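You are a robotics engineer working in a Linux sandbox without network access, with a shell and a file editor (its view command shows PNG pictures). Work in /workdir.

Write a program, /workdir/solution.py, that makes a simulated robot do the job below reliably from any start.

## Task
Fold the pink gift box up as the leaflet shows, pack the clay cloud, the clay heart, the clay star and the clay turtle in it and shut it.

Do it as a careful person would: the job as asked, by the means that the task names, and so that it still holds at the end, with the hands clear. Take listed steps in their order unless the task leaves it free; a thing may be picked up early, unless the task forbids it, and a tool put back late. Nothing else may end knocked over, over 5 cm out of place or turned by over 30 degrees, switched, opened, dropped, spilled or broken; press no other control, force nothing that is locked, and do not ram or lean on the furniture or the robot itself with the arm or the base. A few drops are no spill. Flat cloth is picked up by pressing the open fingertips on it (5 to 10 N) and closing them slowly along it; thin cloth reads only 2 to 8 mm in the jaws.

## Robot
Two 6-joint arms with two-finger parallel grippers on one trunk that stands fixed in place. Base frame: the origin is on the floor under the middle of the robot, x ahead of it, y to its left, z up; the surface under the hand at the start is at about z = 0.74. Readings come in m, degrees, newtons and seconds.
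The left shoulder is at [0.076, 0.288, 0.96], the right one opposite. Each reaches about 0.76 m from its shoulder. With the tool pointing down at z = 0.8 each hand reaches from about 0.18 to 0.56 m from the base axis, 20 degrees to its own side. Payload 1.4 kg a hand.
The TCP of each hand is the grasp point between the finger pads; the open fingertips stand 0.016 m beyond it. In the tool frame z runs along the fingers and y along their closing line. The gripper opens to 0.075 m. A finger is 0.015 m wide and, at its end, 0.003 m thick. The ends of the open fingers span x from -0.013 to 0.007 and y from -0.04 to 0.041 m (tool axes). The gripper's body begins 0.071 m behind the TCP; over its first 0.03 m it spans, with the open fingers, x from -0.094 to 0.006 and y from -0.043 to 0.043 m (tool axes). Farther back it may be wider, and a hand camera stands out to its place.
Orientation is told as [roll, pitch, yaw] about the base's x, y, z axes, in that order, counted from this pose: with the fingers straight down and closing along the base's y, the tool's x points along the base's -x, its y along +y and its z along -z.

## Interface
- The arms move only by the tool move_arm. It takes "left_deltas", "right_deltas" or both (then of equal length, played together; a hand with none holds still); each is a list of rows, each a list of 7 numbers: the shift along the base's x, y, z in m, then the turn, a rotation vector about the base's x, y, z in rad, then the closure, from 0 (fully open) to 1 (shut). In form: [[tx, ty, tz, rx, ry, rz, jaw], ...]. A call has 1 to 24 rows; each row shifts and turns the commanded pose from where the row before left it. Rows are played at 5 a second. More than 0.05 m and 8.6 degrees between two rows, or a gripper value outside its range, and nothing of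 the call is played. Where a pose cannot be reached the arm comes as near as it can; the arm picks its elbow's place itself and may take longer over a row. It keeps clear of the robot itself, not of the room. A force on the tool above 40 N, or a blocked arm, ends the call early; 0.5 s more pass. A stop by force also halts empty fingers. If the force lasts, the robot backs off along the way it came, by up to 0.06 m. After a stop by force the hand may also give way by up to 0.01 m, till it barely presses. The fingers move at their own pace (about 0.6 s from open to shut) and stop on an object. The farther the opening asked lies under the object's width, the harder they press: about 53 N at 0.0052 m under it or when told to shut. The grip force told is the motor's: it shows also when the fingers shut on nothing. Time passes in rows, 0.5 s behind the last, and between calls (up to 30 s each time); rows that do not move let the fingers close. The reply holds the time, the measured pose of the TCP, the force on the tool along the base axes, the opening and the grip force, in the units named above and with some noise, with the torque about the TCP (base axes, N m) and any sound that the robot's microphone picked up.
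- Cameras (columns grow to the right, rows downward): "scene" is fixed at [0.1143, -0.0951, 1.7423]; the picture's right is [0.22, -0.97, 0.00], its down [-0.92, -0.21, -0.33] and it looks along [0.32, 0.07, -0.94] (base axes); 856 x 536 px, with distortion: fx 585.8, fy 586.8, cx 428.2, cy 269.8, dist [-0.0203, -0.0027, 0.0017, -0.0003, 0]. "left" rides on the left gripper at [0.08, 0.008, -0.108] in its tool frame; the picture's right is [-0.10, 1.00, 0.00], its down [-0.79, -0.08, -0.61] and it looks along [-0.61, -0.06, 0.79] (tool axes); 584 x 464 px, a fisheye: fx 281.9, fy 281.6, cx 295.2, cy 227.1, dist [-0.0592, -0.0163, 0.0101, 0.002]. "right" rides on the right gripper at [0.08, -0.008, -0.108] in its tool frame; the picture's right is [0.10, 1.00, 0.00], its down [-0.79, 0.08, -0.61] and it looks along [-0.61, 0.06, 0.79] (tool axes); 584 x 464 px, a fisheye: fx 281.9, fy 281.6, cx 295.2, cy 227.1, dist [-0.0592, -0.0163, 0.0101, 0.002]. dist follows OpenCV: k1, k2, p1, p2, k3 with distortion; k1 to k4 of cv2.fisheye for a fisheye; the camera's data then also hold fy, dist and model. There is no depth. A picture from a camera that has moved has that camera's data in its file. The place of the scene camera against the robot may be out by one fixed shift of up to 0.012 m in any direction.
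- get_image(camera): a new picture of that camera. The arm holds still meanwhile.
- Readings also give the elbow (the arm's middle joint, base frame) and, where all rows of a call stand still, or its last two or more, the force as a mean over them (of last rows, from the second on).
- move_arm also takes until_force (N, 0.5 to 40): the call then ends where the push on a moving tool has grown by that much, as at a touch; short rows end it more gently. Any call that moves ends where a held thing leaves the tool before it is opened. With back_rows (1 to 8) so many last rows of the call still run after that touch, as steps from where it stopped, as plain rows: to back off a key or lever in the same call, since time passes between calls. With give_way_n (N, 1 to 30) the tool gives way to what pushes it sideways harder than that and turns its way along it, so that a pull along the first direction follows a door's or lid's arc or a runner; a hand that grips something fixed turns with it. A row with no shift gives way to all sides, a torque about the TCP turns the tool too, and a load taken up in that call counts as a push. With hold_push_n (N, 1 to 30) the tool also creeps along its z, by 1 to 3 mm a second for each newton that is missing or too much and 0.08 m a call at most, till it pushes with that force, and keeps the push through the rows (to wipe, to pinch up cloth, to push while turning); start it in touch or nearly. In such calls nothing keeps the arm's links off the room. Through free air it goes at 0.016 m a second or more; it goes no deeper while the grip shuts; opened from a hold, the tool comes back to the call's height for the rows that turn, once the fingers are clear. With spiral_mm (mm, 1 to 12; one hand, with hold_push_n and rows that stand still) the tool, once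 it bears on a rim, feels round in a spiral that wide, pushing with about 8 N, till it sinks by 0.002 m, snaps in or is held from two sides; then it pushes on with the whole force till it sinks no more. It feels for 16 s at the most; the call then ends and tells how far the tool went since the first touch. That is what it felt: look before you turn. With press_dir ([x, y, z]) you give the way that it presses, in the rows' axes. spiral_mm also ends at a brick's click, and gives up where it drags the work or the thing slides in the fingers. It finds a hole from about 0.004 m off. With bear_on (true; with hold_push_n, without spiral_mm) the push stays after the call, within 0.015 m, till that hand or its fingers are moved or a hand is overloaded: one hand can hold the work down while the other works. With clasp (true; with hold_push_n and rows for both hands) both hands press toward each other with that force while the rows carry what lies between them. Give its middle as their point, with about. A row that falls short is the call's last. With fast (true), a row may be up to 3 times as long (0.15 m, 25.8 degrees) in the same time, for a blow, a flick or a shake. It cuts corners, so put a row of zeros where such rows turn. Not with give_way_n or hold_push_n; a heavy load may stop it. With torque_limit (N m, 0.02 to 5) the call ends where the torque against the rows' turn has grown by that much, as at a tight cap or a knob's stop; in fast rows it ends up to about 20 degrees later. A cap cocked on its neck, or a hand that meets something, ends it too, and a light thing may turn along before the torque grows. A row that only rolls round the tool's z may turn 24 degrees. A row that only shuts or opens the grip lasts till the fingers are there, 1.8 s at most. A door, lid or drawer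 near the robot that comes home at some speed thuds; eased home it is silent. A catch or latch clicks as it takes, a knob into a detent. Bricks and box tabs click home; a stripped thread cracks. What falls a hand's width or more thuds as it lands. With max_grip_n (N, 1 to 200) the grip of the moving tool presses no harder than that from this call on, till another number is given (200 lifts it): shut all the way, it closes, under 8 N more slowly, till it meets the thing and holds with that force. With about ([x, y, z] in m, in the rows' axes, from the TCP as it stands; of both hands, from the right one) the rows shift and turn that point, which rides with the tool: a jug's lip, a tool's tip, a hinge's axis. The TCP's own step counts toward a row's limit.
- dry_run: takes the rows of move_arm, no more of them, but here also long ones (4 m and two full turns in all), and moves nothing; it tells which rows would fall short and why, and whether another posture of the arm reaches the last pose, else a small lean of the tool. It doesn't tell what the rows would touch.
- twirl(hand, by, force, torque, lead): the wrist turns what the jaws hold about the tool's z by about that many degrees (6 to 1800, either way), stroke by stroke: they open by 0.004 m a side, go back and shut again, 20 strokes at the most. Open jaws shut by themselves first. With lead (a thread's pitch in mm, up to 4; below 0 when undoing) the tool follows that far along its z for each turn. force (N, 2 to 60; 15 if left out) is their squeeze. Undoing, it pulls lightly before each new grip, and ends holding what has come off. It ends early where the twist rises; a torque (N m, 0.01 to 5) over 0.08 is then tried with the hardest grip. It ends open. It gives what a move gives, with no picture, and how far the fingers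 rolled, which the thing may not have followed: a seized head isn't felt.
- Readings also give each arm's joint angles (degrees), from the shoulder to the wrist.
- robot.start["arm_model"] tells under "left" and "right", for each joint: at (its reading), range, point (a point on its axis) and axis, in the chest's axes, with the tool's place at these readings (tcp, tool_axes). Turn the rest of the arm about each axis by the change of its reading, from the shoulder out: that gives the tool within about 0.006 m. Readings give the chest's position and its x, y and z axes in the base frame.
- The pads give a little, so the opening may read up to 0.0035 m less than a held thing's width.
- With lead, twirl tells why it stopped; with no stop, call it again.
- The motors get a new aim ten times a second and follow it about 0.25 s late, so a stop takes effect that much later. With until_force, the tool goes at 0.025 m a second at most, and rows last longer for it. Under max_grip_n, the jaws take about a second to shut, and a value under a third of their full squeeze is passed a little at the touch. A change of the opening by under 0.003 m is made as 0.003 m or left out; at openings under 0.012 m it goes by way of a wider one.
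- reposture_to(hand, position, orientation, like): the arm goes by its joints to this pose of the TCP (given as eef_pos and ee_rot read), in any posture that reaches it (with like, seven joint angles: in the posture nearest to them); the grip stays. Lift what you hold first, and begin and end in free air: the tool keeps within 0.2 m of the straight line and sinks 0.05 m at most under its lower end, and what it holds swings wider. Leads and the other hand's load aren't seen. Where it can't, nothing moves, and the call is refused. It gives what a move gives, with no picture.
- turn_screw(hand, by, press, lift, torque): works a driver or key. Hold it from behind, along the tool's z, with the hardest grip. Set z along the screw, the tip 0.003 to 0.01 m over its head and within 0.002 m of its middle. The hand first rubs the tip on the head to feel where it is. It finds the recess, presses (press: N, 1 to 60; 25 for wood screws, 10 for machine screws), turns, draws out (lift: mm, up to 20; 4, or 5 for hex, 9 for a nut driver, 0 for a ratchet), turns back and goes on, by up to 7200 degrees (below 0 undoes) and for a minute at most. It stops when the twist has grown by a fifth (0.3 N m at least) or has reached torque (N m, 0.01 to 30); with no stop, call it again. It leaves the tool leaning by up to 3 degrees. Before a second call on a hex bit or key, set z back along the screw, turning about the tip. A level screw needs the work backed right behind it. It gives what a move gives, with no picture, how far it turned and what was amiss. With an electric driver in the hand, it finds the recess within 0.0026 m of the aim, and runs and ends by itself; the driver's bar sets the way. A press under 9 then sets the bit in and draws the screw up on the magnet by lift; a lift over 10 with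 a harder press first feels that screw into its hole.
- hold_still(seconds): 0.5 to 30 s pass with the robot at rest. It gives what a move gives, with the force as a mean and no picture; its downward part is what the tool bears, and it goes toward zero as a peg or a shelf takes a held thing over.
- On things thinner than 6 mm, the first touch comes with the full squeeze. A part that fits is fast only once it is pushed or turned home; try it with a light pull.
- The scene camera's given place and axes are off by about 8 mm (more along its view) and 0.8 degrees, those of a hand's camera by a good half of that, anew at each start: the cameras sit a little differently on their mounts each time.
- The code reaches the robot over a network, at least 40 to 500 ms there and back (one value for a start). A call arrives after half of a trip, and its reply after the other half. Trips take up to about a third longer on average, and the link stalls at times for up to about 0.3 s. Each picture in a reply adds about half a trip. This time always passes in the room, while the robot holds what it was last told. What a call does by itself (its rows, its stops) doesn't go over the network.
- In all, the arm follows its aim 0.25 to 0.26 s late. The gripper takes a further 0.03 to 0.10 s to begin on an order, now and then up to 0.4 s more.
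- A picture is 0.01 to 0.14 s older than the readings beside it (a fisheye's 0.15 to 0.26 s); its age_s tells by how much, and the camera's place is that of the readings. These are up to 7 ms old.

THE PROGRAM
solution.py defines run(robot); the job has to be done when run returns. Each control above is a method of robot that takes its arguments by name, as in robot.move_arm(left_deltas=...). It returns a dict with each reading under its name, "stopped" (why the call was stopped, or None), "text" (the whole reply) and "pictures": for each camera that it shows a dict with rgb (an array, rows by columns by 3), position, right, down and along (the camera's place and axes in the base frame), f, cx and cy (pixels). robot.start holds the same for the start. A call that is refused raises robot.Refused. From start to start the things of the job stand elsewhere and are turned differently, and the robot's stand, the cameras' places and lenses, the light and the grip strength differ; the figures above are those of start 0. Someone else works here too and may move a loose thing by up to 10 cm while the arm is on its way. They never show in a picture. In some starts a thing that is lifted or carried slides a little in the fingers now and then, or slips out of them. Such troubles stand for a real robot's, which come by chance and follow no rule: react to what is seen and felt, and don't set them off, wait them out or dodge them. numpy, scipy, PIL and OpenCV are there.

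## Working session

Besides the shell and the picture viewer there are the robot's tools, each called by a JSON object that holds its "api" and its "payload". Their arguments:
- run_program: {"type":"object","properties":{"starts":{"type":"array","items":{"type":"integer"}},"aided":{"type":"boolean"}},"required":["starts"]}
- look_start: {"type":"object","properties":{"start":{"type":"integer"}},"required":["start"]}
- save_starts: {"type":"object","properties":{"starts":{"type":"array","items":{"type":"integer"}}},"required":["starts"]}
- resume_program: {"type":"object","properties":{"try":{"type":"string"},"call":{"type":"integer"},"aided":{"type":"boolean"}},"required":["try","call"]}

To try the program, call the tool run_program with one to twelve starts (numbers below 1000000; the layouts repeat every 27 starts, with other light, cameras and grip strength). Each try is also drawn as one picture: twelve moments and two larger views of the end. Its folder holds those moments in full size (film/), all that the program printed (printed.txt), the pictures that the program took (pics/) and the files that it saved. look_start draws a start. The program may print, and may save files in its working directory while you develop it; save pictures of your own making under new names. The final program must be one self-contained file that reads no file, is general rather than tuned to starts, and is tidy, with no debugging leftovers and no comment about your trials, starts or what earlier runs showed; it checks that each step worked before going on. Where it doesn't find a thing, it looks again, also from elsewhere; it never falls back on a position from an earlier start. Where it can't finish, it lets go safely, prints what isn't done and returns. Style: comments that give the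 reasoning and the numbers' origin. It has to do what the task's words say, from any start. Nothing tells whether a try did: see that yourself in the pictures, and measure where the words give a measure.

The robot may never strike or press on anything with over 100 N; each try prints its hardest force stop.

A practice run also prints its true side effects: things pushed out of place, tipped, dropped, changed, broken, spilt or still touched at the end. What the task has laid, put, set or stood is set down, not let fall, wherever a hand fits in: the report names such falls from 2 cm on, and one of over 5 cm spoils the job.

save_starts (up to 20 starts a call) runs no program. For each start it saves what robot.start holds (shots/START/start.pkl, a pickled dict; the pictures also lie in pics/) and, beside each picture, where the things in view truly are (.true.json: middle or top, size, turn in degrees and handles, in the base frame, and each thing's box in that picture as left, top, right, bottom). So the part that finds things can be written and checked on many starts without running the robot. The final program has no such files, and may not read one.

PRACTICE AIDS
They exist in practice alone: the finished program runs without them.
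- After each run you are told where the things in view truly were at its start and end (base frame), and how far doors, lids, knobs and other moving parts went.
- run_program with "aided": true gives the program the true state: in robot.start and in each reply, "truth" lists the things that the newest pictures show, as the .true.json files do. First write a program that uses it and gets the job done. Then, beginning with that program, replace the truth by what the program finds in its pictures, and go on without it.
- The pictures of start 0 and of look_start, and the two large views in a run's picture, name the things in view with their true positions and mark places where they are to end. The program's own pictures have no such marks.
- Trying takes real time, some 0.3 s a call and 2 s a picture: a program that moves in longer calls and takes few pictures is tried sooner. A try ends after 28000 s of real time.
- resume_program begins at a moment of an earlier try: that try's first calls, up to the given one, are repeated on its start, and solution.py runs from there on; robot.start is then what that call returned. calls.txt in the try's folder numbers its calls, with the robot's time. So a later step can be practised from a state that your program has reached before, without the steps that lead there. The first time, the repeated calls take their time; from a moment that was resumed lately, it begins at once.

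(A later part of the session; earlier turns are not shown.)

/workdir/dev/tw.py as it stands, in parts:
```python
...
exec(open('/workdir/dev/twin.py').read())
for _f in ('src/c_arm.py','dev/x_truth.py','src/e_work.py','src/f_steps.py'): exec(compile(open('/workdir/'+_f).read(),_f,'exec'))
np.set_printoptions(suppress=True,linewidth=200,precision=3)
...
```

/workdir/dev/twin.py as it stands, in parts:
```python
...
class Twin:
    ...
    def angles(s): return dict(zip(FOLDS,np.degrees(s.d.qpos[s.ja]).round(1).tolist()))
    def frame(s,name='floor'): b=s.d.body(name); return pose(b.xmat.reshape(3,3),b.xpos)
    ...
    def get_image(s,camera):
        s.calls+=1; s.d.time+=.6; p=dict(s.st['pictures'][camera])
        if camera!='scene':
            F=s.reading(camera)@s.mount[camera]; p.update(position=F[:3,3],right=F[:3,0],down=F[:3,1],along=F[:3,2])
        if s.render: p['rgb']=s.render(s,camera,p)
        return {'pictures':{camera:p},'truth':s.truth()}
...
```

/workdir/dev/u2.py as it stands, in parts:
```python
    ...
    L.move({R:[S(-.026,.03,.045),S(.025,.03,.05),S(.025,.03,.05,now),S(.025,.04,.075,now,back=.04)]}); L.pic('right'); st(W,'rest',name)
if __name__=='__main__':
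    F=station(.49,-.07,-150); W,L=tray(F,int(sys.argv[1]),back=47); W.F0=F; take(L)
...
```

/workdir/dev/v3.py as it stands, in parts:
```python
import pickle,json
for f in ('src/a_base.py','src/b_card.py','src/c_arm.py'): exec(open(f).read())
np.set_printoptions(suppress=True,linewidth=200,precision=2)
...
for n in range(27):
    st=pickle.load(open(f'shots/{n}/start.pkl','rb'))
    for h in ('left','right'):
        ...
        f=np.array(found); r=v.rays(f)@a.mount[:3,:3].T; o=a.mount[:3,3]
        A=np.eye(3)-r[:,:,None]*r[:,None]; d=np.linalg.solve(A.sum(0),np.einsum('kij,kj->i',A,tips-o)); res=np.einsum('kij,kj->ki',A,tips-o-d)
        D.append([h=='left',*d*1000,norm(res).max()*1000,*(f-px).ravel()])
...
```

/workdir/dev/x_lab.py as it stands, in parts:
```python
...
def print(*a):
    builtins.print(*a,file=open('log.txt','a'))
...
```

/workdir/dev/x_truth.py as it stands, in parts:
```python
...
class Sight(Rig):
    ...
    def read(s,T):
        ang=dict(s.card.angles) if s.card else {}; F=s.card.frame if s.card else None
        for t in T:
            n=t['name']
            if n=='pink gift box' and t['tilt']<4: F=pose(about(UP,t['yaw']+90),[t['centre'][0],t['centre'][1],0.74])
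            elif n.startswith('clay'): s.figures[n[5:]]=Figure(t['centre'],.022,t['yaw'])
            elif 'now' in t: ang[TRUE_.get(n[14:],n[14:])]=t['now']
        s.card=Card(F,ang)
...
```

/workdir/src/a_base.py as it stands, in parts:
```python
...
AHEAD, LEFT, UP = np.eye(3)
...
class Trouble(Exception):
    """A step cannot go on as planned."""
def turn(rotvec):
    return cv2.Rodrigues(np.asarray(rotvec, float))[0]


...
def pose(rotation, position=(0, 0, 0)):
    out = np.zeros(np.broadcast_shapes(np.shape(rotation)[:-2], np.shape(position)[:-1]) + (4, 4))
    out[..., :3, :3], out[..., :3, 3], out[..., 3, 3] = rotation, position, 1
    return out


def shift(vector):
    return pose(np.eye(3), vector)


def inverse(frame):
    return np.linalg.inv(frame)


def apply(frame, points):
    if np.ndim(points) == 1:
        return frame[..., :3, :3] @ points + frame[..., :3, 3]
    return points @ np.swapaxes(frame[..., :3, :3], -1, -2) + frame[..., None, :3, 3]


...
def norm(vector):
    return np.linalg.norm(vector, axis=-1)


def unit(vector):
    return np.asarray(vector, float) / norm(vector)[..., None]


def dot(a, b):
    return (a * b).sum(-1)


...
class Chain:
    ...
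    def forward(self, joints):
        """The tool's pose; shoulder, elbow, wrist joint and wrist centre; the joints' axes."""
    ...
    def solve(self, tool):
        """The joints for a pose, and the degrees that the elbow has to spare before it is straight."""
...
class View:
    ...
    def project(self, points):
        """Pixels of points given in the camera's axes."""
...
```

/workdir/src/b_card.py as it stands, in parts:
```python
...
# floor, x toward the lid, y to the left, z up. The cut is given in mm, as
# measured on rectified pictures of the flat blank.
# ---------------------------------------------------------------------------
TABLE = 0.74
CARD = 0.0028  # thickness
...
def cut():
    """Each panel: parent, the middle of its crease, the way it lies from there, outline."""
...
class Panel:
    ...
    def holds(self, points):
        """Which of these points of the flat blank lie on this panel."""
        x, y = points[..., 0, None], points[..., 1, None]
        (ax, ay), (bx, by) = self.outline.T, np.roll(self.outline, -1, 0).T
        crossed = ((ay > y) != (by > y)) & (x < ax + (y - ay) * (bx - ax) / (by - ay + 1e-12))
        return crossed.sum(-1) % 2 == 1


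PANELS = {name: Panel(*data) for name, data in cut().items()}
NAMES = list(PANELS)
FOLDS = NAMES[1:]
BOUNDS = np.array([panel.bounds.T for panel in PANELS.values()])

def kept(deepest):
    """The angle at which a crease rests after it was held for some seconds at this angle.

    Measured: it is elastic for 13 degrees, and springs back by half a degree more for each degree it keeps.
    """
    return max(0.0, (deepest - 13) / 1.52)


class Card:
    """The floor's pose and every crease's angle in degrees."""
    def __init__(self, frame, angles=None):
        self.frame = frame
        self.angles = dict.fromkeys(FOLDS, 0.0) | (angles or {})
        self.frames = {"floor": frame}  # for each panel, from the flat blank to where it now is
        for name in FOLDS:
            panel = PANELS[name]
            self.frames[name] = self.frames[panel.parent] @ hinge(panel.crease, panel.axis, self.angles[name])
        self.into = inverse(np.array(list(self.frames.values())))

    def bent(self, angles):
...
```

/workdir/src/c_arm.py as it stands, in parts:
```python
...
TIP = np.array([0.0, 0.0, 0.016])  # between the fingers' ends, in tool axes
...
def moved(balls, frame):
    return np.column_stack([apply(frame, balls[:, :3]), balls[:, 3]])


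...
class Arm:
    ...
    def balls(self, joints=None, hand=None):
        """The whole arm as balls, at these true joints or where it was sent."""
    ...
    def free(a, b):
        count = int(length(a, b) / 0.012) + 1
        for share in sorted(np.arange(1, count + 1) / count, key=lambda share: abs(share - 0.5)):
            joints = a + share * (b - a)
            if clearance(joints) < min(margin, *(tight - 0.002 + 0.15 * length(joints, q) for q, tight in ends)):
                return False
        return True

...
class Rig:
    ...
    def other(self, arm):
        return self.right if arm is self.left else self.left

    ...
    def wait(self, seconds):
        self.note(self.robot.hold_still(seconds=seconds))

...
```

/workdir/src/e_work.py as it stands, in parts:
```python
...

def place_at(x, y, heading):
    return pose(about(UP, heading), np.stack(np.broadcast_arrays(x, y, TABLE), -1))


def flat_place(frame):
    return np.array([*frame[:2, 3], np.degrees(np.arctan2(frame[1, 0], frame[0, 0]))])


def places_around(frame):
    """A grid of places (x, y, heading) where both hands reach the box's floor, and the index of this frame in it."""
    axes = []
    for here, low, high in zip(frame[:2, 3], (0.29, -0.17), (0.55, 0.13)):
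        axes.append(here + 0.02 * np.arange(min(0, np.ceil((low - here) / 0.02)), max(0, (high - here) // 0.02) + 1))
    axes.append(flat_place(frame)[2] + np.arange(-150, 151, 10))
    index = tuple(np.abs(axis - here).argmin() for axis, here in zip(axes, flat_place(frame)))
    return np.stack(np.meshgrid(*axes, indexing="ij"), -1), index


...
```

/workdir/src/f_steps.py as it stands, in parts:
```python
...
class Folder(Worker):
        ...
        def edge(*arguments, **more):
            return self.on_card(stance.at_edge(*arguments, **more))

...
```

View /workdir/pics/a.jpg

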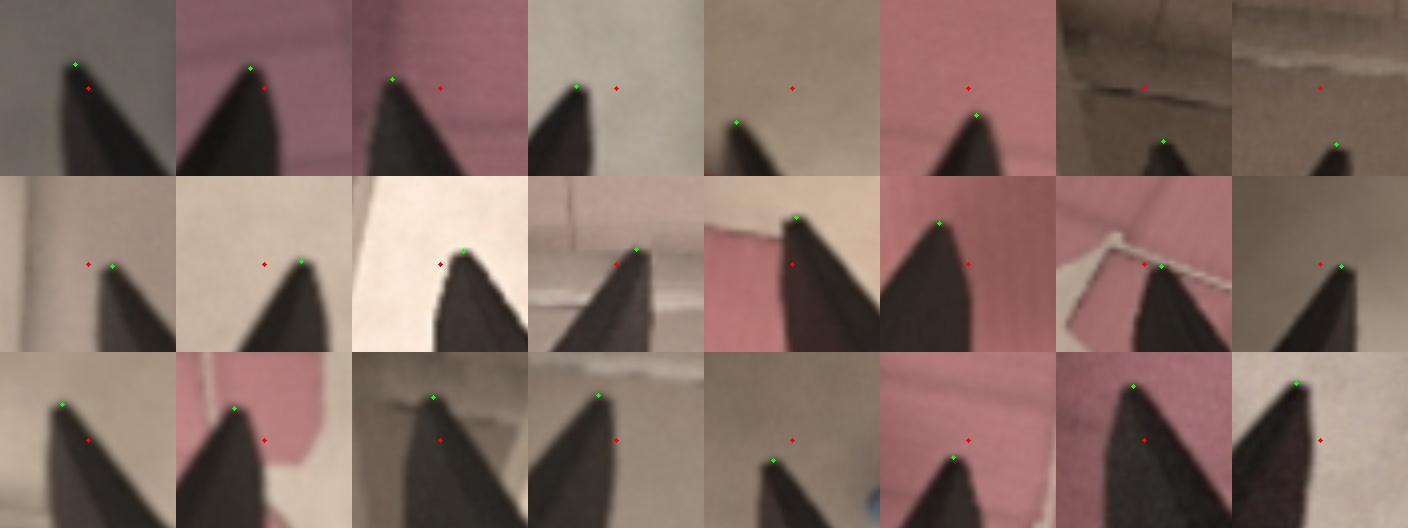

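```bash
cd /workdir; python - <<'E'
s=open('src/b_card.py').read()
s=s.replace('''def kept(deepest):''','''def outlines():
    """Points along the cut edges and creases: panel number, place, outward normal, and whether it is a cut edge."""
    found = []
    for number, panel in enumerate(PANELS.values()):
        for a, b in zip(panel.outline, np.roll(panel.outline, -1, 0)):
            count, normal = round(norm(b - a) / 0.007), unit([b[1] - a[1], a[0] - b[0]])
            for point in np.linspace(a, b, 2 * count + 1)[1::2]:
                is_cut = not any(other.holds(point + 0.0008 * normal) for other in PANELS.values())
                if is_cut or panel.parent and PANELS[panel.parent].holds(point + 0.0008 * normal):
                    found.append((number, [*point, 0], [*normal, 0], is_cut))
    return map(np.array, zip(*found))


EDGE_PANEL, EDGE_POINT, EDGE_NORMAL, EDGE_CUT = outlines()


def kept(deepest):''')
s=s.replace('''        self.into = inverse(np.array(list(self.frames.values())))
''','''        self.onto = np.array(list(self.frames.values()))
        self.into = inverse(self.onto)
''')
s+='''
    def ranges(self, eye, points):
        """For the rays from the eye to these points: at what share of the way they first meet the card."""
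        start, ends = apply(self.into, eye)[:, None], apply(self.into, points)
        shares = (CARD / 2 - start[..., 2]) / (ends[..., 2] - start[..., 2] + 1e-12)
        met = start[..., :2] + shares[..., None] * (ends - start)[..., :2]
        inside = (met @ BOUNDS[:, :2] - BOUNDS[:, 2:]).max(-1) < 0.001
        return np.where(inside & (shares > 0), shares, np.inf).min(0)
'''
open('src/b_card.py','w').write(s)
s=open('src/e_work.py').read()
a=s.index('def place_at('); b=s.index('def places_around(')
blk=s[a:b]; s=s[:a]+s[b:]
open('src/e_work.py','w').write(s)
s=open('src/b_card.py').read()
s=s.replace("def kept(deepest):",blk+"def kept(deepest):")
open('src/b_card.py','w').write(s)
E
cat > src/d_sight.py <<'E'


# ---------------------------------------------------------------------------
# Seeing. One Kalman filter holds the card's place and creases together with
# the errors of the arms' readings and of the cameras' places. It is fed with
# the edges of the pink card, which each picture is searched for near where
# the filter expects them.
# ---------------------------------------------------------------------------
PLACE, CREASES = slice(0, 3), slice(3, 17)
# For each hand: lasting errors of the joints, errors of this posture only, and the camera's mount.
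ERRORS = {"left": slice(17, 35), "right": slice(35, 53), "scene": slice(53, 59)}
POSTURE = np.radians([0.12, 0.15, 0.15, 0.35, 0.35, 0.35])
HAND_SPREAD = [*np.radians([1, 1.2, 1.2, 3, 3, 3]), *POSTURE, 0.001, 0.001, 0.001, 0.006, 0.006, 0.006]
SPREAD = np.array([0.015, 0.015, 0.07, *[0.004] * 14, *HAND_SPREAD * 2, *[0.008] * 3, *[0.014] * 3])
FIGURE_HEIGHT = 0.018


def lineage(name):
    return [name] + lineage(PANELS[name].parent) if name else []


CARRIED_BY = np.array([[fold in lineage(name) for fold in FOLDS] for name in NAMES])


def sample(image, pixels, outside):
    return cv2.remap(image.astype("float32"), pixels.astype("float32"), None, cv2.INTER_LINEAR, borderValue=outside)


def twists(axes, pivots):
    """For turns about these axes: the turn, and the speed of the point at the origin."""
    return np.hstack([axes, np.cross(pivots, axes)])


class Picture(View):
    """A picture sorted into pink, unknown (the robot is in the way) and the rest."""

    def __init__(self, picture, arm, blockers):
        super().__init__(picture)
        self.arm, self.joints = arm, arm and arm.joints
        self.errors = ERRORS[arm.name if arm else "scene"]
        rgb = cv2.GaussianBlur(self.rgb.astype("float32"), (0, 0), 0.8)
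        self.magenta = rgb @ np.float32([1, -2, 1])
        red, green, blue = np.moveaxis(np.log(rgb + 4), -1, 0)
        # A colour cast trades red for blue, so their sum tells the card (0.39) from the table (0) in any light.
        vivid = np.ptp(rgb, axis=-1) > 14
        self.colours = {"heart": vivid & (red - green > 0.95), "star": vivid & (green - blue > 0.65) & (red > green),
                        "turtle": vivid & (green - red > 0.2) & (green - blue > 0.2), "cloud": vivid & (blue - red > 0.1)}
        self.pink = vivid & (red + blue - 2 * green > 0.22) & (red - green > 0.18) & ~self.colours["heart"]
        bright = rgb.max(-1)
        coloured = self.pink | np.any(list(self.colours.values()), 0)
        self.dark = (bright < 0.36 * np.percentile(bright, 88)) & ~coloured
        arms = np.zeros(bright.shape, "uint8")
        for *place, radius in moved(blockers, inverse(self.frame)):
            if place[2] > 0.03:
                size = (radius + 0.012) * self.focal[0] / (norm(place) if self.fisheye else place[2])
                cv2.circle(arms, tuple(map(int, self.project(np.array(place)))), int(size), 1, -1)
        self.unknown = self.dark | (arms > 0) & ~coloured

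    def fingertips(self, expected):
        """The pixels of the two open fingertips: the top of the black that rises from below."""
        found = []
        for centre in expected:
            steps = np.arange(-30, 30, 0.25)
            patch = sample(self.rgb[..., 0], centre + np.stack(np.meshgrid(steps, steps), -1), 0)
            parts = ndimage.label(patch < np.percentile(patch, [2, 70]).mean())[0]
            rows, columns = np.nonzero(parts == np.bincount(parts[-1], parts[-1] > 0).argmax())
            found.append(centre + [steps[columns[rows < rows.min() + 8]].mean(), steps[rows.min()]])
        return np.array(found)


class Edges:
    """Where a picture should show pink card end: against the room, or at a cut edge, which shows grey."""

    def __init__(self, card, camera, picture):
        eye, frames = camera[:3, 3], card.onto[EDGE_PANEL]
        face = CARD * (apply(card.into, eye)[EDGE_PANEL, 2] > CARD / 2)
        local = EDGE_POINT + np.where(EDGE_CUT, face, CARD / 2)[:, None] * UP
        points = np.einsum("nij,nj->ni", frames[:, :3, :3], local) + frames[:, :3, 3]
        normals = np.einsum("nij,nj->ni", frames[:, :3, :3], EDGE_NORMAL)
        rays, far = unit(points - eye), norm(points - eye)
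        tangents = np.cross(frames[:, :3, 2], normals)
        across = unit(np.cross(tangents, rays))
        across *= np.sign(dot(across, normals))[:, None]
        points = points + across * (CARD / 2 * ~EDGE_CUT)[:, None]  # a crease is round

        def pixels(points):
            return picture.project(apply(inverse(camera), points))

        centres = pixels(points)
        outward = unit(pixels(points + 1e-4 * tangents) - centres + 1e-9)[:, ::-1] * [1, -1]
        scale = dot(pixels(points + 1e-4 * across) - centres, outward) / 1e-4  # pixels for each m
        outward, scale = outward * np.sign(scale)[:, None], np.abs(scale) + 1e-6
        aside = across * (0.003 + 2.5 / scale.clip(100))[:, None]
        inside, outside = card.ranges(eye, points - aside), card.ranges(eye, points + aside)
        grey = CARD * np.maximum(0, -dot(normals, rays)) * EDGE_CUT * scale
        shown = ((card.ranges(eye, points) > 1 - 0.004 / far) & (inside < np.inf) & ((outside == np.inf) | (grey > 1.6))
                 & ((points - eye) @ camera[:3, 2] > 0.25 * far)
                 & (centres > 2).all(1) & (centres < np.array(picture.pink.shape[::-1]) - 3).all(1))
        self.picture, self.panels, self.free = picture, EDGE_PANEL[shown], outside[shown] == np.inf
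        self.centres, self.outward, self.scale, self.grey = centres[shown], outward[shown], scale[shown], grey[shown]
        self.levers = np.hstack([np.cross(points, across), across])[shown] * self.scale[:, None]

    def along(self, image, steps, outside=0):
        return sample(image, self.centres[:, None] + steps[..., None] * self.outward[:, None], outside)

    def find(self, widths):
        """For each point, how many pixels farther out the likeliest end of pink lies; nan if there is none."""
        picture, most = self.picture, int(2.5 * widths.max()) + 2
        steps = np.arange(-most, most + 1.0)
        drop = self.along(picture.magenta, steps - 1) - self.along(picture.magenta, steps + 1)
        share = drop / np.maximum(self.along(picture.magenta, steps - 2.5), 15)
        beyond = steps + self.grey[:, None] + 4
        fits = ((drop >= np.maximum(np.roll(drop, 1, 1), np.roll(drop, -1, 1))) & (share > 0.2)
                & (self.along(picture.pink, steps - 2.5) > 0.6) & (self.along(picture.unknown, beyond, 1) < 0.4)
                & ((self.along(picture.pink, beyond) < 0.4) | ~self.free[:, None]))
        scores = fits * np.minimum(share, 0.45) * np.exp(-0.5 * (steps / widths[:, None]) ** 2)
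        rows, best = np.arange(len(scores)), scores[:, 1:-1].argmax(1) + 1
        before, peak, after = (drop[rows, best + k] for k in (-1, 0, 1))
        fine = np.clip(0.5 * (before - after) / (before - 2 * peak + after - 1e-6), -0.5, 0.5)
        return np.where(scores[rows, best] > 0.01, steps[best] + fine, np.nan)

    def verdict(self):
        """How many points the picture bears out, and how many it belies."""
        slack = 2.5 + 0.0015 * self.scale
        steps = np.column_stack([-slack, slack + self.grey + 1])
        pink = self.along(self.picture.pink, steps) > 0.5
        known = self.along(self.picture.unknown, steps, 1) < 0.5
        met = np.abs(self.find(np.full(len(slack), 2.5))) < slack
        wrong = known[:, 0] & ~pink[:, 0] | self.free & pink[:, 1]
        lineless = ~self.free & pink.all(1) & (self.grey > 2.5)
        return met.sum(), (wrong & ~met).sum() + 0.5 * (lineless & ~met).sum()


class Figure:
    """A clay figure as seen: its middle, its outline on the table around that, and how unsure that is."""
    radius = 0.024

    def __init__(self, place, outline, spread):
        self.place, self.outline, self.spread = place, outline, spread


Fit = collections.namedtuple("Fit", "score right wrong state covariance")


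class Sight(Rig):
    def __init__(self, robot):
        super().__init__(robot)
        self.state, self.covariance = np.zeros(len(SPREAD)), np.diag(SPREAD ** 2)
        self.card = None
        self.figures = {}
        self.carried = None  # the name of the figure that is in a hand
        self.leaflet = None

    @staticmethod
    def card_of(state):
        return Card(place_at(*state[:2], np.degrees(state[2])), dict(zip(FOLDS, np.degrees(state[CREASES]))))

    def camera(self, picture, state=None):
        """The camera's true pose, and how it moves with each of its errors."""
        errors = (self.state if state is None else state)[picture.errors]
        if picture.arm:
            chain = picture.arm.chain
            tool, points, axes = chain.forward(picture.joints + errors[:6] + errors[6:12])
            moves = [twists(axes, np.array([chain.foot, *points, points[3]]))] * 2
            # The fingertips are seen, so the camera's mount can only be turned about them.
            pivot, mount = tool @ shift(TIP), shift(-TIP) @ picture.arm.mount
        else:
            pivot, mount, moves = picture.frame, np.eye(4), []
        axes = pivot[:3, :3].T
        moves += [np.hstack([0 * axes, axes]), twists(axes, pivot[:3, 3])]
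        return pivot @ pose(turn(errors[-3:]), errors[-6:-3]) @ mount, np.vstack(moves)

    def fit(self, picture, mean, covariance):
        """Iterated Kalman update; the search for edges narrows from round to round."""
        state, prior = mean.copy(), np.linalg.inv(covariance)
        for number in range(10):
            card, (camera, moves) = self.card_of(state), self.camera(picture, state)
            edges = Edges(card, camera, picture)
            if len(edges.panels) < 5:
                return Fit(0, 0, 0, mean, covariance)
            hinges = np.array([card.axes(name) for name in FOLDS])
            slopes = np.zeros((len(edges.panels), len(state)))
            slopes[:, PLACE] = np.column_stack([edges.levers[:, 3:5], edges.levers @ twists(UP, card.frame[:3, 3])])
            slopes[:, CREASES] = edges.levers @ twists(-hinges[:, :3, 1], hinges[:, :3, 3]).T * CARRIED_BY[edges.panels]
            slopes[:, picture.errors] = -edges.levers @ moves.T
            widths = np.clip(np.sqrt(dot(slopes @ covariance, slopes)).clip(max=22) * 1.3 * 0.68 ** number, 1.6, None)
            misses = edges.find(widths)
            found, misses, step = np.isfinite(misses), np.nan_to_num(misses), 0 * state
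            # Neighbouring points share their errors, so each counts as three times as unsure as it is.
            noise = 9 * (0.6 ** 2 + (0.0006 * edges.scale) ** 2) + widths ** 2
            for _ in range(4):
                weights = found / noise / (1 + ((misses - slopes @ step) / widths) ** 2) ** 2
                information = prior + slopes.T * weights @ slopes
                step = np.linalg.solve(information, slopes.T @ (weights * misses) + prior @ (mean - state))
            state = state + step
        right, wrong = Edges(self.card_of(state), self.camera(picture, state)[0], picture).verdict()
        return Fit(right - 2 * wrong, right, wrong, state, np.linalg.inv(information))

    def reset(self, index, value, spread, state=None, covariance=None):
        """The filter's state with some of its parts known anew."""
        state = (self.state if state is None else state).copy()
        covariance = (self.covariance if covariance is None else covariance).copy()
        index = np.arange(len(state))[index]
        covariance[index], covariance[:, index] = 0, 0
        state[index], covariance[index, index] = value, np.square(spread)
        return state, covariance

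    def seeds(self, pictures, around, far, turned):
        """The few places within this distance and turn that put most of the card on pink."""
        shape = Card(np.eye(4), self.card.angles if self.card else None)
        points = np.vstack([apply(shape.frames[name], 0.8 * panel.rim[::2] + 0.2 * panel.rim.mean(0))
                            for name, panel in PANELS.items()])
        steps = np.linspace(-far, far, 25)
        places = around + np.array(list(itertools.product(steps, steps, np.arange(-turned, turned + 1, 6))))
        scores = np.zeros(len(places))
        for picture in pictures:
            worth = cv2.GaussianBlur(np.where(picture.pink, 1.0, -1.5 * ~picture.unknown), (0, 0), 4)
            frames = inverse(self.camera(picture)[0]) @ place_at(*places.T)
            for part in np.array_split(np.arange(len(places)), 1 + len(places) // 3000):
                scores[part] += sample(worth, picture.project(apply(frames[part], points)), 0).sum(1)
        found = []
        for _ in range(3):
            found.append(places[scores.argmax()])
            scores[norm((places - found[-1]) / [0.03, 0.03, 15]) < 1] = -np.inf
        return [place * [1, 1, np.pi / 180] for place in found]

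    @staticmethod
    def good(fit):
        return fit.wrong <= 0.16 * fit.right + 2

    def study(self, picture):
        """Fits the card to a picture; tells whether it is there as believed, or can be found nearby."""
        if picture.arm:
            posture = picture.errors.start + np.arange(6, 12)
            self.state, self.covariance = self.reset(posture, 0, POSTURE)
        best = self.fit(picture, self.state, self.covariance)
        for index in np.flatnonzero(np.diag(self.covariance)[CREASES] > np.radians(20) ** 2) + CREASES.start:
            fits = [self.fit(picture, *self.reset([index], angle, 0.2)) for angle in np.radians(np.arange(0, 101, 20))]
            scores = [fit.score for fit in fits]
            if np.ptp(scores) > 12:
                best = fits[np.argmax(scores)]
                self.state, self.covariance = self.reset([index], best.state[index], 0.15)
        if not self.good(best):
            fits = [self.fit(picture, *self.reset(PLACE, seed, [0.012, 0.012, 0.07]))
                    for seed in self.seeds([picture], flat_place(self.card.frame), 0.12, 30)]
            best = max([fit for fit in fits if fit.right > 45] + [best], key=lambda fit: fit.score)
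        if self.good(best):
            self.state, self.covariance = best.state, best.covariance
            self.card = self.card_of(self.state)
        for arm in self.arms:
            arm.offsets = self.state[ERRORS[arm.name]][:12].reshape(2, 6).sum(0)
        return self.good(best)

    def believe(self, card, spread=0.003, loose=(), doubt=7):
        """After a deed: the card should now be like this, give or take this far, and some degrees in changed creases."""
        self.state[PLACE] = flat_place(card.frame) * [1, 1, np.pi / 180]
        self.covariance[PLACE, PLACE] += np.diag([1, 1, 60]) * spread ** 2
        for index, name in enumerate(FOLDS, CREASES.start):
            if name in loose or abs(card.angles[name] - self.card.angles[name]) > 0.5:
                self.state, self.covariance = self.reset([index], np.radians(card.angles[name]), np.radians(doubt))
            elif card.angles[name] > 5:
                self.covariance[index, index] += np.radians(0.7) ** 2
        self.card = self.card_of(self.state)

    def picture(self, arm, picture=None):
        name = arm.name if arm else "scene"
        if picture is None:
            if arm:
                self.wait(0.5)  # a hand's picture is a quarter of a second old
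            picture = self.robot.get_image(camera=name)["pictures"][name]
        return Picture(picture, arm, np.vstack([other.balls() for other in self.arms if other is not arm]))

    def look(self, arm):
        picture = self.picture(arm)
        self.believe(self.card, 0.001)
        found = self.study(picture)
        self.spot_figures(picture)
        if not found:
            raise Trouble("the card does not look as it should")

    def mount_camera(self, arm, pictures):
        """Shifts the camera's mount till the open fingertips are where the pictures show them."""
        tips = TIP + np.array([[0.006, side * (arm.opening / 2 + 0.0015), 0] for side in (1, -1)])
        expected = pictures[0].project(apply(inverse(arm.mount), tips))
        pixels = np.median([picture.fingertips(expected) for picture in pictures], 0)
        rays = pictures[0].rays(pixels) @ arm.mount[:3, :3].T
        across = np.eye(3) - rays[:, :, None] * rays[:, None]
        place = np.linalg.solve(across.sum(0), np.einsum("kij,kj->i", across, tips))
        if norm(place - arm.mount[:3, 3]) < 0.025:
            arm.mount = pose(arm.mount[:3, :3], place)

    def find_blank(self, pictures):
        """Searches the table for the flat blank, and learns the arms' errors from its known cut."""
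        outcomes = []
        for seed in self.seeds(pictures[::2], np.array([0.4, 0, 0]), 0.24, 177):
            state, covariance = np.zeros(len(SPREAD)), np.diag(SPREAD ** 2)
            state[PLACE], fits = seed, []
            for picture in pictures:
                if picture.arm:
                    state, covariance = self.reset(picture.errors.start + np.arange(6, 12), 0, POSTURE, state, covariance)
                fit = self.fit(picture, state, covariance)
                if self.good(fit):
                    state, covariance = fit.state, fit.covariance
                    fits.append(fit)
            outcomes.append((sum(fit.score for fit in fits), len(fits), state, covariance))
            if len(fits) == len(pictures):
                break
        score, count, state, covariance = max(outcomes, key=lambda outcome: outcome[0])
        if count < 0.7 * len(pictures) or score < 300:
            raise Trouble("the flat blank is not to be seen")
        self.state, self.covariance, self.card = state, covariance, self.card_of(state)
        for arm in self.arms:
            arm.offsets = state[ERRORS[arm.name]][:6].copy()

    def spot_figures(self, picture):
        """Notes the figures that this picture shows better than they were known, or elsewhere; gives their names."""
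        camera, seen = self.camera(picture)[0], []

        def on_table(pixels):
            rays = picture.rays(pixels) @ camera[:3, :3].T
            far = (TABLE + FIGURE_HEIGHT / 2 + 0.001 - camera[2, 3]) / np.minimum(rays[:, 2], -1e-3)
            return camera[:3, 3] + far[:, None] * rays, far, rays

        for name, mask in picture.colours.items():
            parts = ndimage.label(ndimage.binary_closing(mask, iterations=2))[0]
            sizes = np.bincount(parts.ravel())
            for part in np.argsort(-sizes[1:])[:4] + 1 if name != self.carried else ():
                blob = parts == part
                pixels = np.argwhere(blob)[:, ::-1]
                (place,), (far,), (ray,) = on_table([pixels.mean(0)])
                # From above a figure covers some 10 square cm, from the side 5.
                area = len(pixels) * (far / picture.focal[0]) ** 2
                if len(pixels) < 14 or not 2e-4 < area < 25e-4 or not (0.1 < place[0] < 0.9 and abs(place[1]) < 0.7):
                    continue
                ring = ndimage.binary_dilation(blob, iterations=4) & ~ndimage.binary_dilation(blob)
                hidden = picture.dark[ring].mean() > 0.08 or area < 4.5e-4 or blob[[0, -1]].any() or blob[:, [0, -1]].any()
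                spread = 0.001 + 0.012 * far / ray[2] ** 2 + 0.012 * hidden
                known = self.figures.get(name)
                if not known or spread < 1.3 * known.spread or norm(place - known.place) > 2 * (spread + known.spread):
                    hull = cv2.convexHull(pixels.astype("float32"))[:, 0]
                    self.figures[name] = Figure(place, on_table(hull)[0] - place, spread)
                seen.append(name)
                break
        return seen

    def find_leaflet(self, pictures):
        """Triangulates its print. It stands like a tent, 0.4 m wide; it counts as a block on its footprint."""
        sift, features, points = cv2.SIFT_create(contrastThreshold=0.02), [], [np.zeros((0, 3))]
        for picture in pictures:
            mask = ~ndimage.binary_dilation(ndimage.binary_opening(picture.unknown, iterations=3), iterations=5)
            spots, marks = sift.detectAndCompute(cv2.cvtColor(picture.rgb, cv2.COLOR_RGB2GRAY), mask.astype("uint8"))
            if len(spots) > 10:
                camera = self.camera(picture)[0]
                features.append((camera[:3, 3], picture.rays([spot.pt for spot in spots]) @ camera[:3, :3].T, marks))
        for (a, rays, marks), (b, others, more) in itertools.combinations(features, 2):
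            # Only rays that lie in one plane with both cameras can meet.
            unlike = cdist(marks, more) + 1e4 * (np.abs(unit(np.cross(b - a, rays)) @ others.T) > 0.02)
            first, second = np.sort(unlike, 1)[:, :2].T
            matched = (first < 0.7 * second) & (first < 230)
            rays, others = rays[matched], others[unlike.argmin(1)[matched]]
            normals = np.cross(rays, others)
            far = dot(np.cross(b - a, others), normals) / (dot(normals, normals) + 1e-12)
            points.append((a + far[:, None] * rays)[(far > 0.1) & (norm(normals) > 0.15)])
        points = np.vstack(points)
        points = points[((points > [0.36, -0.8, TABLE + 0.02]) & (points < [1.15, 0.8, TABLE + 0.3])).all(1)]
        chance, best = np.random.default_rng(0), np.zeros((0, 3))
        for _ in range(400 * (len(points) > 20)):
            a, b, c = points[chance.choice(len(points), 3, replace=False)]
            normal = unit(np.cross(b - a, c - a) + 1e-12)
            near = points[(np.abs((points - a) @ normal) < 0.012) & (norm(points - a) < 0.45)]
            if abs(normal[2]) < 0.6 and len(near) > len(best):
                best = near
        best = best[(cdist(best, best) < 0.05).sum(1) > 3]
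        if len(best) < 20:
            return
        normal = np.linalg.svd(best - best.mean(0), full_matrices=False)[2][2]
        normal *= -np.sign(normal[2])  # the board leans back
        axes = np.array([unit(normal[:2]), unit(normal[1::-1] * [-1, 1])])
        foot = (best.mean(0) @ normal - TABLE * normal[2]) / norm(normal[:2])
        low, high = (best[:, :2] @ axes[1]).min(), (best[:, :2] @ axes[1]).max()
        rim = max(0.03, 0.38 - (high - low))
        self.leaflet = axes, np.array([[foot - 0.005, low - rim], [foot + 0.17, high + rim]])

    def from_leaflet(self, points):
        if self.leaflet is None:
            return 0.52 - points[..., 0]  # till it is found, keep to the near half of the table
        axes, (low, high) = self.leaflet
        local = points[..., :2] @ axes.T
        return norm(np.maximum(np.maximum(low - local, local - high), 0))
E
cat > dev/p1.py <<'E'
# offline: fit logged pictures, starting from a disturbed truth
import pickle,sys,time,types
for f in ('src/a_base.py','src/b_card.py','src/c_arm.py','src/d_sight.py'): exec(compile(open(f).read(),f,'exec'))
np.set_printoptions(suppress=True,linewidth=200,precision=2)
def draw(S,p,state=None):
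    state=S.state if state is None else state
    im=p.rgb[...,::-1].copy(); e=Edges(S.card_of(state),S.camera(p,state)[0],p)
    if len(e.panels):
        m=e.find(np.full(len(e.panels),2.5))
        for c,f,x in zip(e.centres,e.free,m): cv2.circle(im,tuple((c*16).astype(int)),20,((0,200,0) if f else (255,128,0)) if abs(x)<2.5 else (0,0,255),-1,cv2.LINE_AA,4)
    return cv2.resize(im,(584,464))
def sheet(ims,path='pics/a.jpg',cols=3):
    ims=ims+[0*ims[0]]*(-len(ims)%cols); cv2.imwrite(path,np.vstack([np.hstack(ims[i:i+cols]) for i in range(0,len(ims),cols)]))
def make(n):
    st=pickle.load(open(f'shots/{n}/start.pkl','rb')); return Sight(types.SimpleNamespace(start=st)),st
def pic(S,e):
    for a in S.arms: a.joints=a.goal=e['arms'][a.name][0]; a.opening=a.wanted_opening=e['arms'][a.name][3]
    return S.picture({'left':S.left,'right':S.right}.get(e['cam']),e['pic'])
if __name__=='__main__':
  for n in (0,1,9,23):
    L=pickle.load(open(f'runs/037_start{n}/log.pkl','rb')); S,st=make(n); P=[pic(S,e) for e in L[:10]]; t=time.time()
    for a in S.arms: a.opening=.0752; S.mount_camera(a,[p for p in P if p.arm is a])
    S.find_blank(P); print(n,'%.1fs'%(time.time()-t),flat_place(S.card.frame)*[1e3,1e3,1],flat_place(L[0]['card'][0])*[1e3,1e3,1])
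    for a in S.arms: print('   ',np.degrees(a.offsets),np.degrees(L[10]['arms'][a.name][1]),(a.mount[:3,3]-L[10]['arms'][a.name][2][:3,3])*1e3)
    for p in P: S.spot_figures(p)
    T={t['name'][5:]:t['centre'] for e in L[:10] for t in e['truth'] if 'clay' in t['name']}
    print('   ',{k:((f.place-T.get(k,0))[:2]*1e3).round().tolist() for k,f in S.figures.items()})
    t=time.time(); S.find_leaflet(P); print('   ',S.leaflet and (np.array([S.leaflet[1][0],[S.leaflet[1][0,0],S.leaflet[1][1,1]]])@S.leaflet[0]).ravel(),'%.1fs'%(time.time()-t))
    if n==0: sheet([draw(S,p) for p in P[:6]])
E
python dev/p1.py; grep -o "LEAF=.*" dev/x_truth.py | cut -c1-330
```

```text
0 3.8s [345.39 -84.14   1.22] [353. -79.   3.]
    [-0.77 -0.34  0.68 -0.1  -0.48 -0.65] [ 0.3  -0.35  0.55  0.08 -0.61 -1.29] [-1.8   0.89 -1.1 ]
    [-1.57  0.01  0.38  3.01  0.7   4.16] [-1.09  1.75 -3.35  5.04  1.04  3.07] [ 1.05  0.93 -4.19]
    {'heart': [-0.0, -7.0], 'star': [-25.0, -6.0], 'turtle': [-17.0, 0.0], 'cloud': [-4.0, -9.0]}
    [ 0.58 -0.18  0.59  0.51] 1.0s
1 3.2s [336.15 -32.1  -14.59] [334. -34. -16.]
    [ 1.25  0.21 -0.19  1.24  0.14 -2.32] [ 0.92  0.31 -1.15  2.19 -0.01 -1.28] [ 0.26 -0.01 -3.84]
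    [ 0.57 -0.38  0.29 -1.55  0.05 -3.04] [ 0.61 -1.34  1.89 -2.51  0.18 -1.69] [ 1.45 -0.03  1.83]
    {'heart': [-9.0, 8.0], 'cloud': [-5.0, -0.0], 'turtle': [3.0, 3.0], 'star': [-1.0, 11.0]}
    [ 0.47 -0.13  0.6   0.53] 0.9s
9 3.3s [363.02 -53.57  -1.86] [364. -62.  -3.]
    [ 0.95  0.17 -0.05  2.67 -1.56  2.3 ] [ 0.22  1.04 -1.98  3.42 -1.63  2.67] [ 3.2   1.22 -0.76]
    [ 1.11 -0.6   0.45 -1.49 -0.32  0.28] [ 0.07 -1.25  1.7  -2.2  -0.26  0.33] [-0.02  1.7   1.15]
    {'heart': [-10.0, 8.0], 'star': [1.0, 17.0], 'cloud': [-7.0, 5.0], 'turtle': [2.0, 17.0]}
    [0.61 0.13 0.58 0.57] 0.8s
LEAF={0:(.60,.06,.58,.5),1:(.54,.1,.65,.5),2:(.64,.16,.66,.56),3:(.65,-.21,1.05,-.21),4:(.45,.22,.53,.6),5:(.59,.22,.66,.6),6:(.61,-.01,.69,.42),7:(.65,.16,.66,.56),8:(.65,.14,.66,.54),9:(.59,.12,.6,.52),10:(.65,.14,.68,.54),11:(.55,.08,.58,.48),12:(.57,.09,.57,.49),13:(.53,.14,.6,.54),14:(.61,.04,.66,.44),15:(.65,.14,.65,.54),1Traceback (most recent call last):
  File "/workdir/dev/p1.py", line 23, in <module>
    S.find_blank(P); print(n,'%.1fs'%(time.time()-t),flat_place(S.card.frame)*[1e3,1e3,1],flat_place(L[0]['card'][0])*[1e3,1e3,1])
    ~~~~~~~~~~~~^^^
  File "src/d_sight.py", line 310, in find_blank
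    raise Trouble("the flat blank is not to be seen")
Trouble: the flat blank is not to be seen
```

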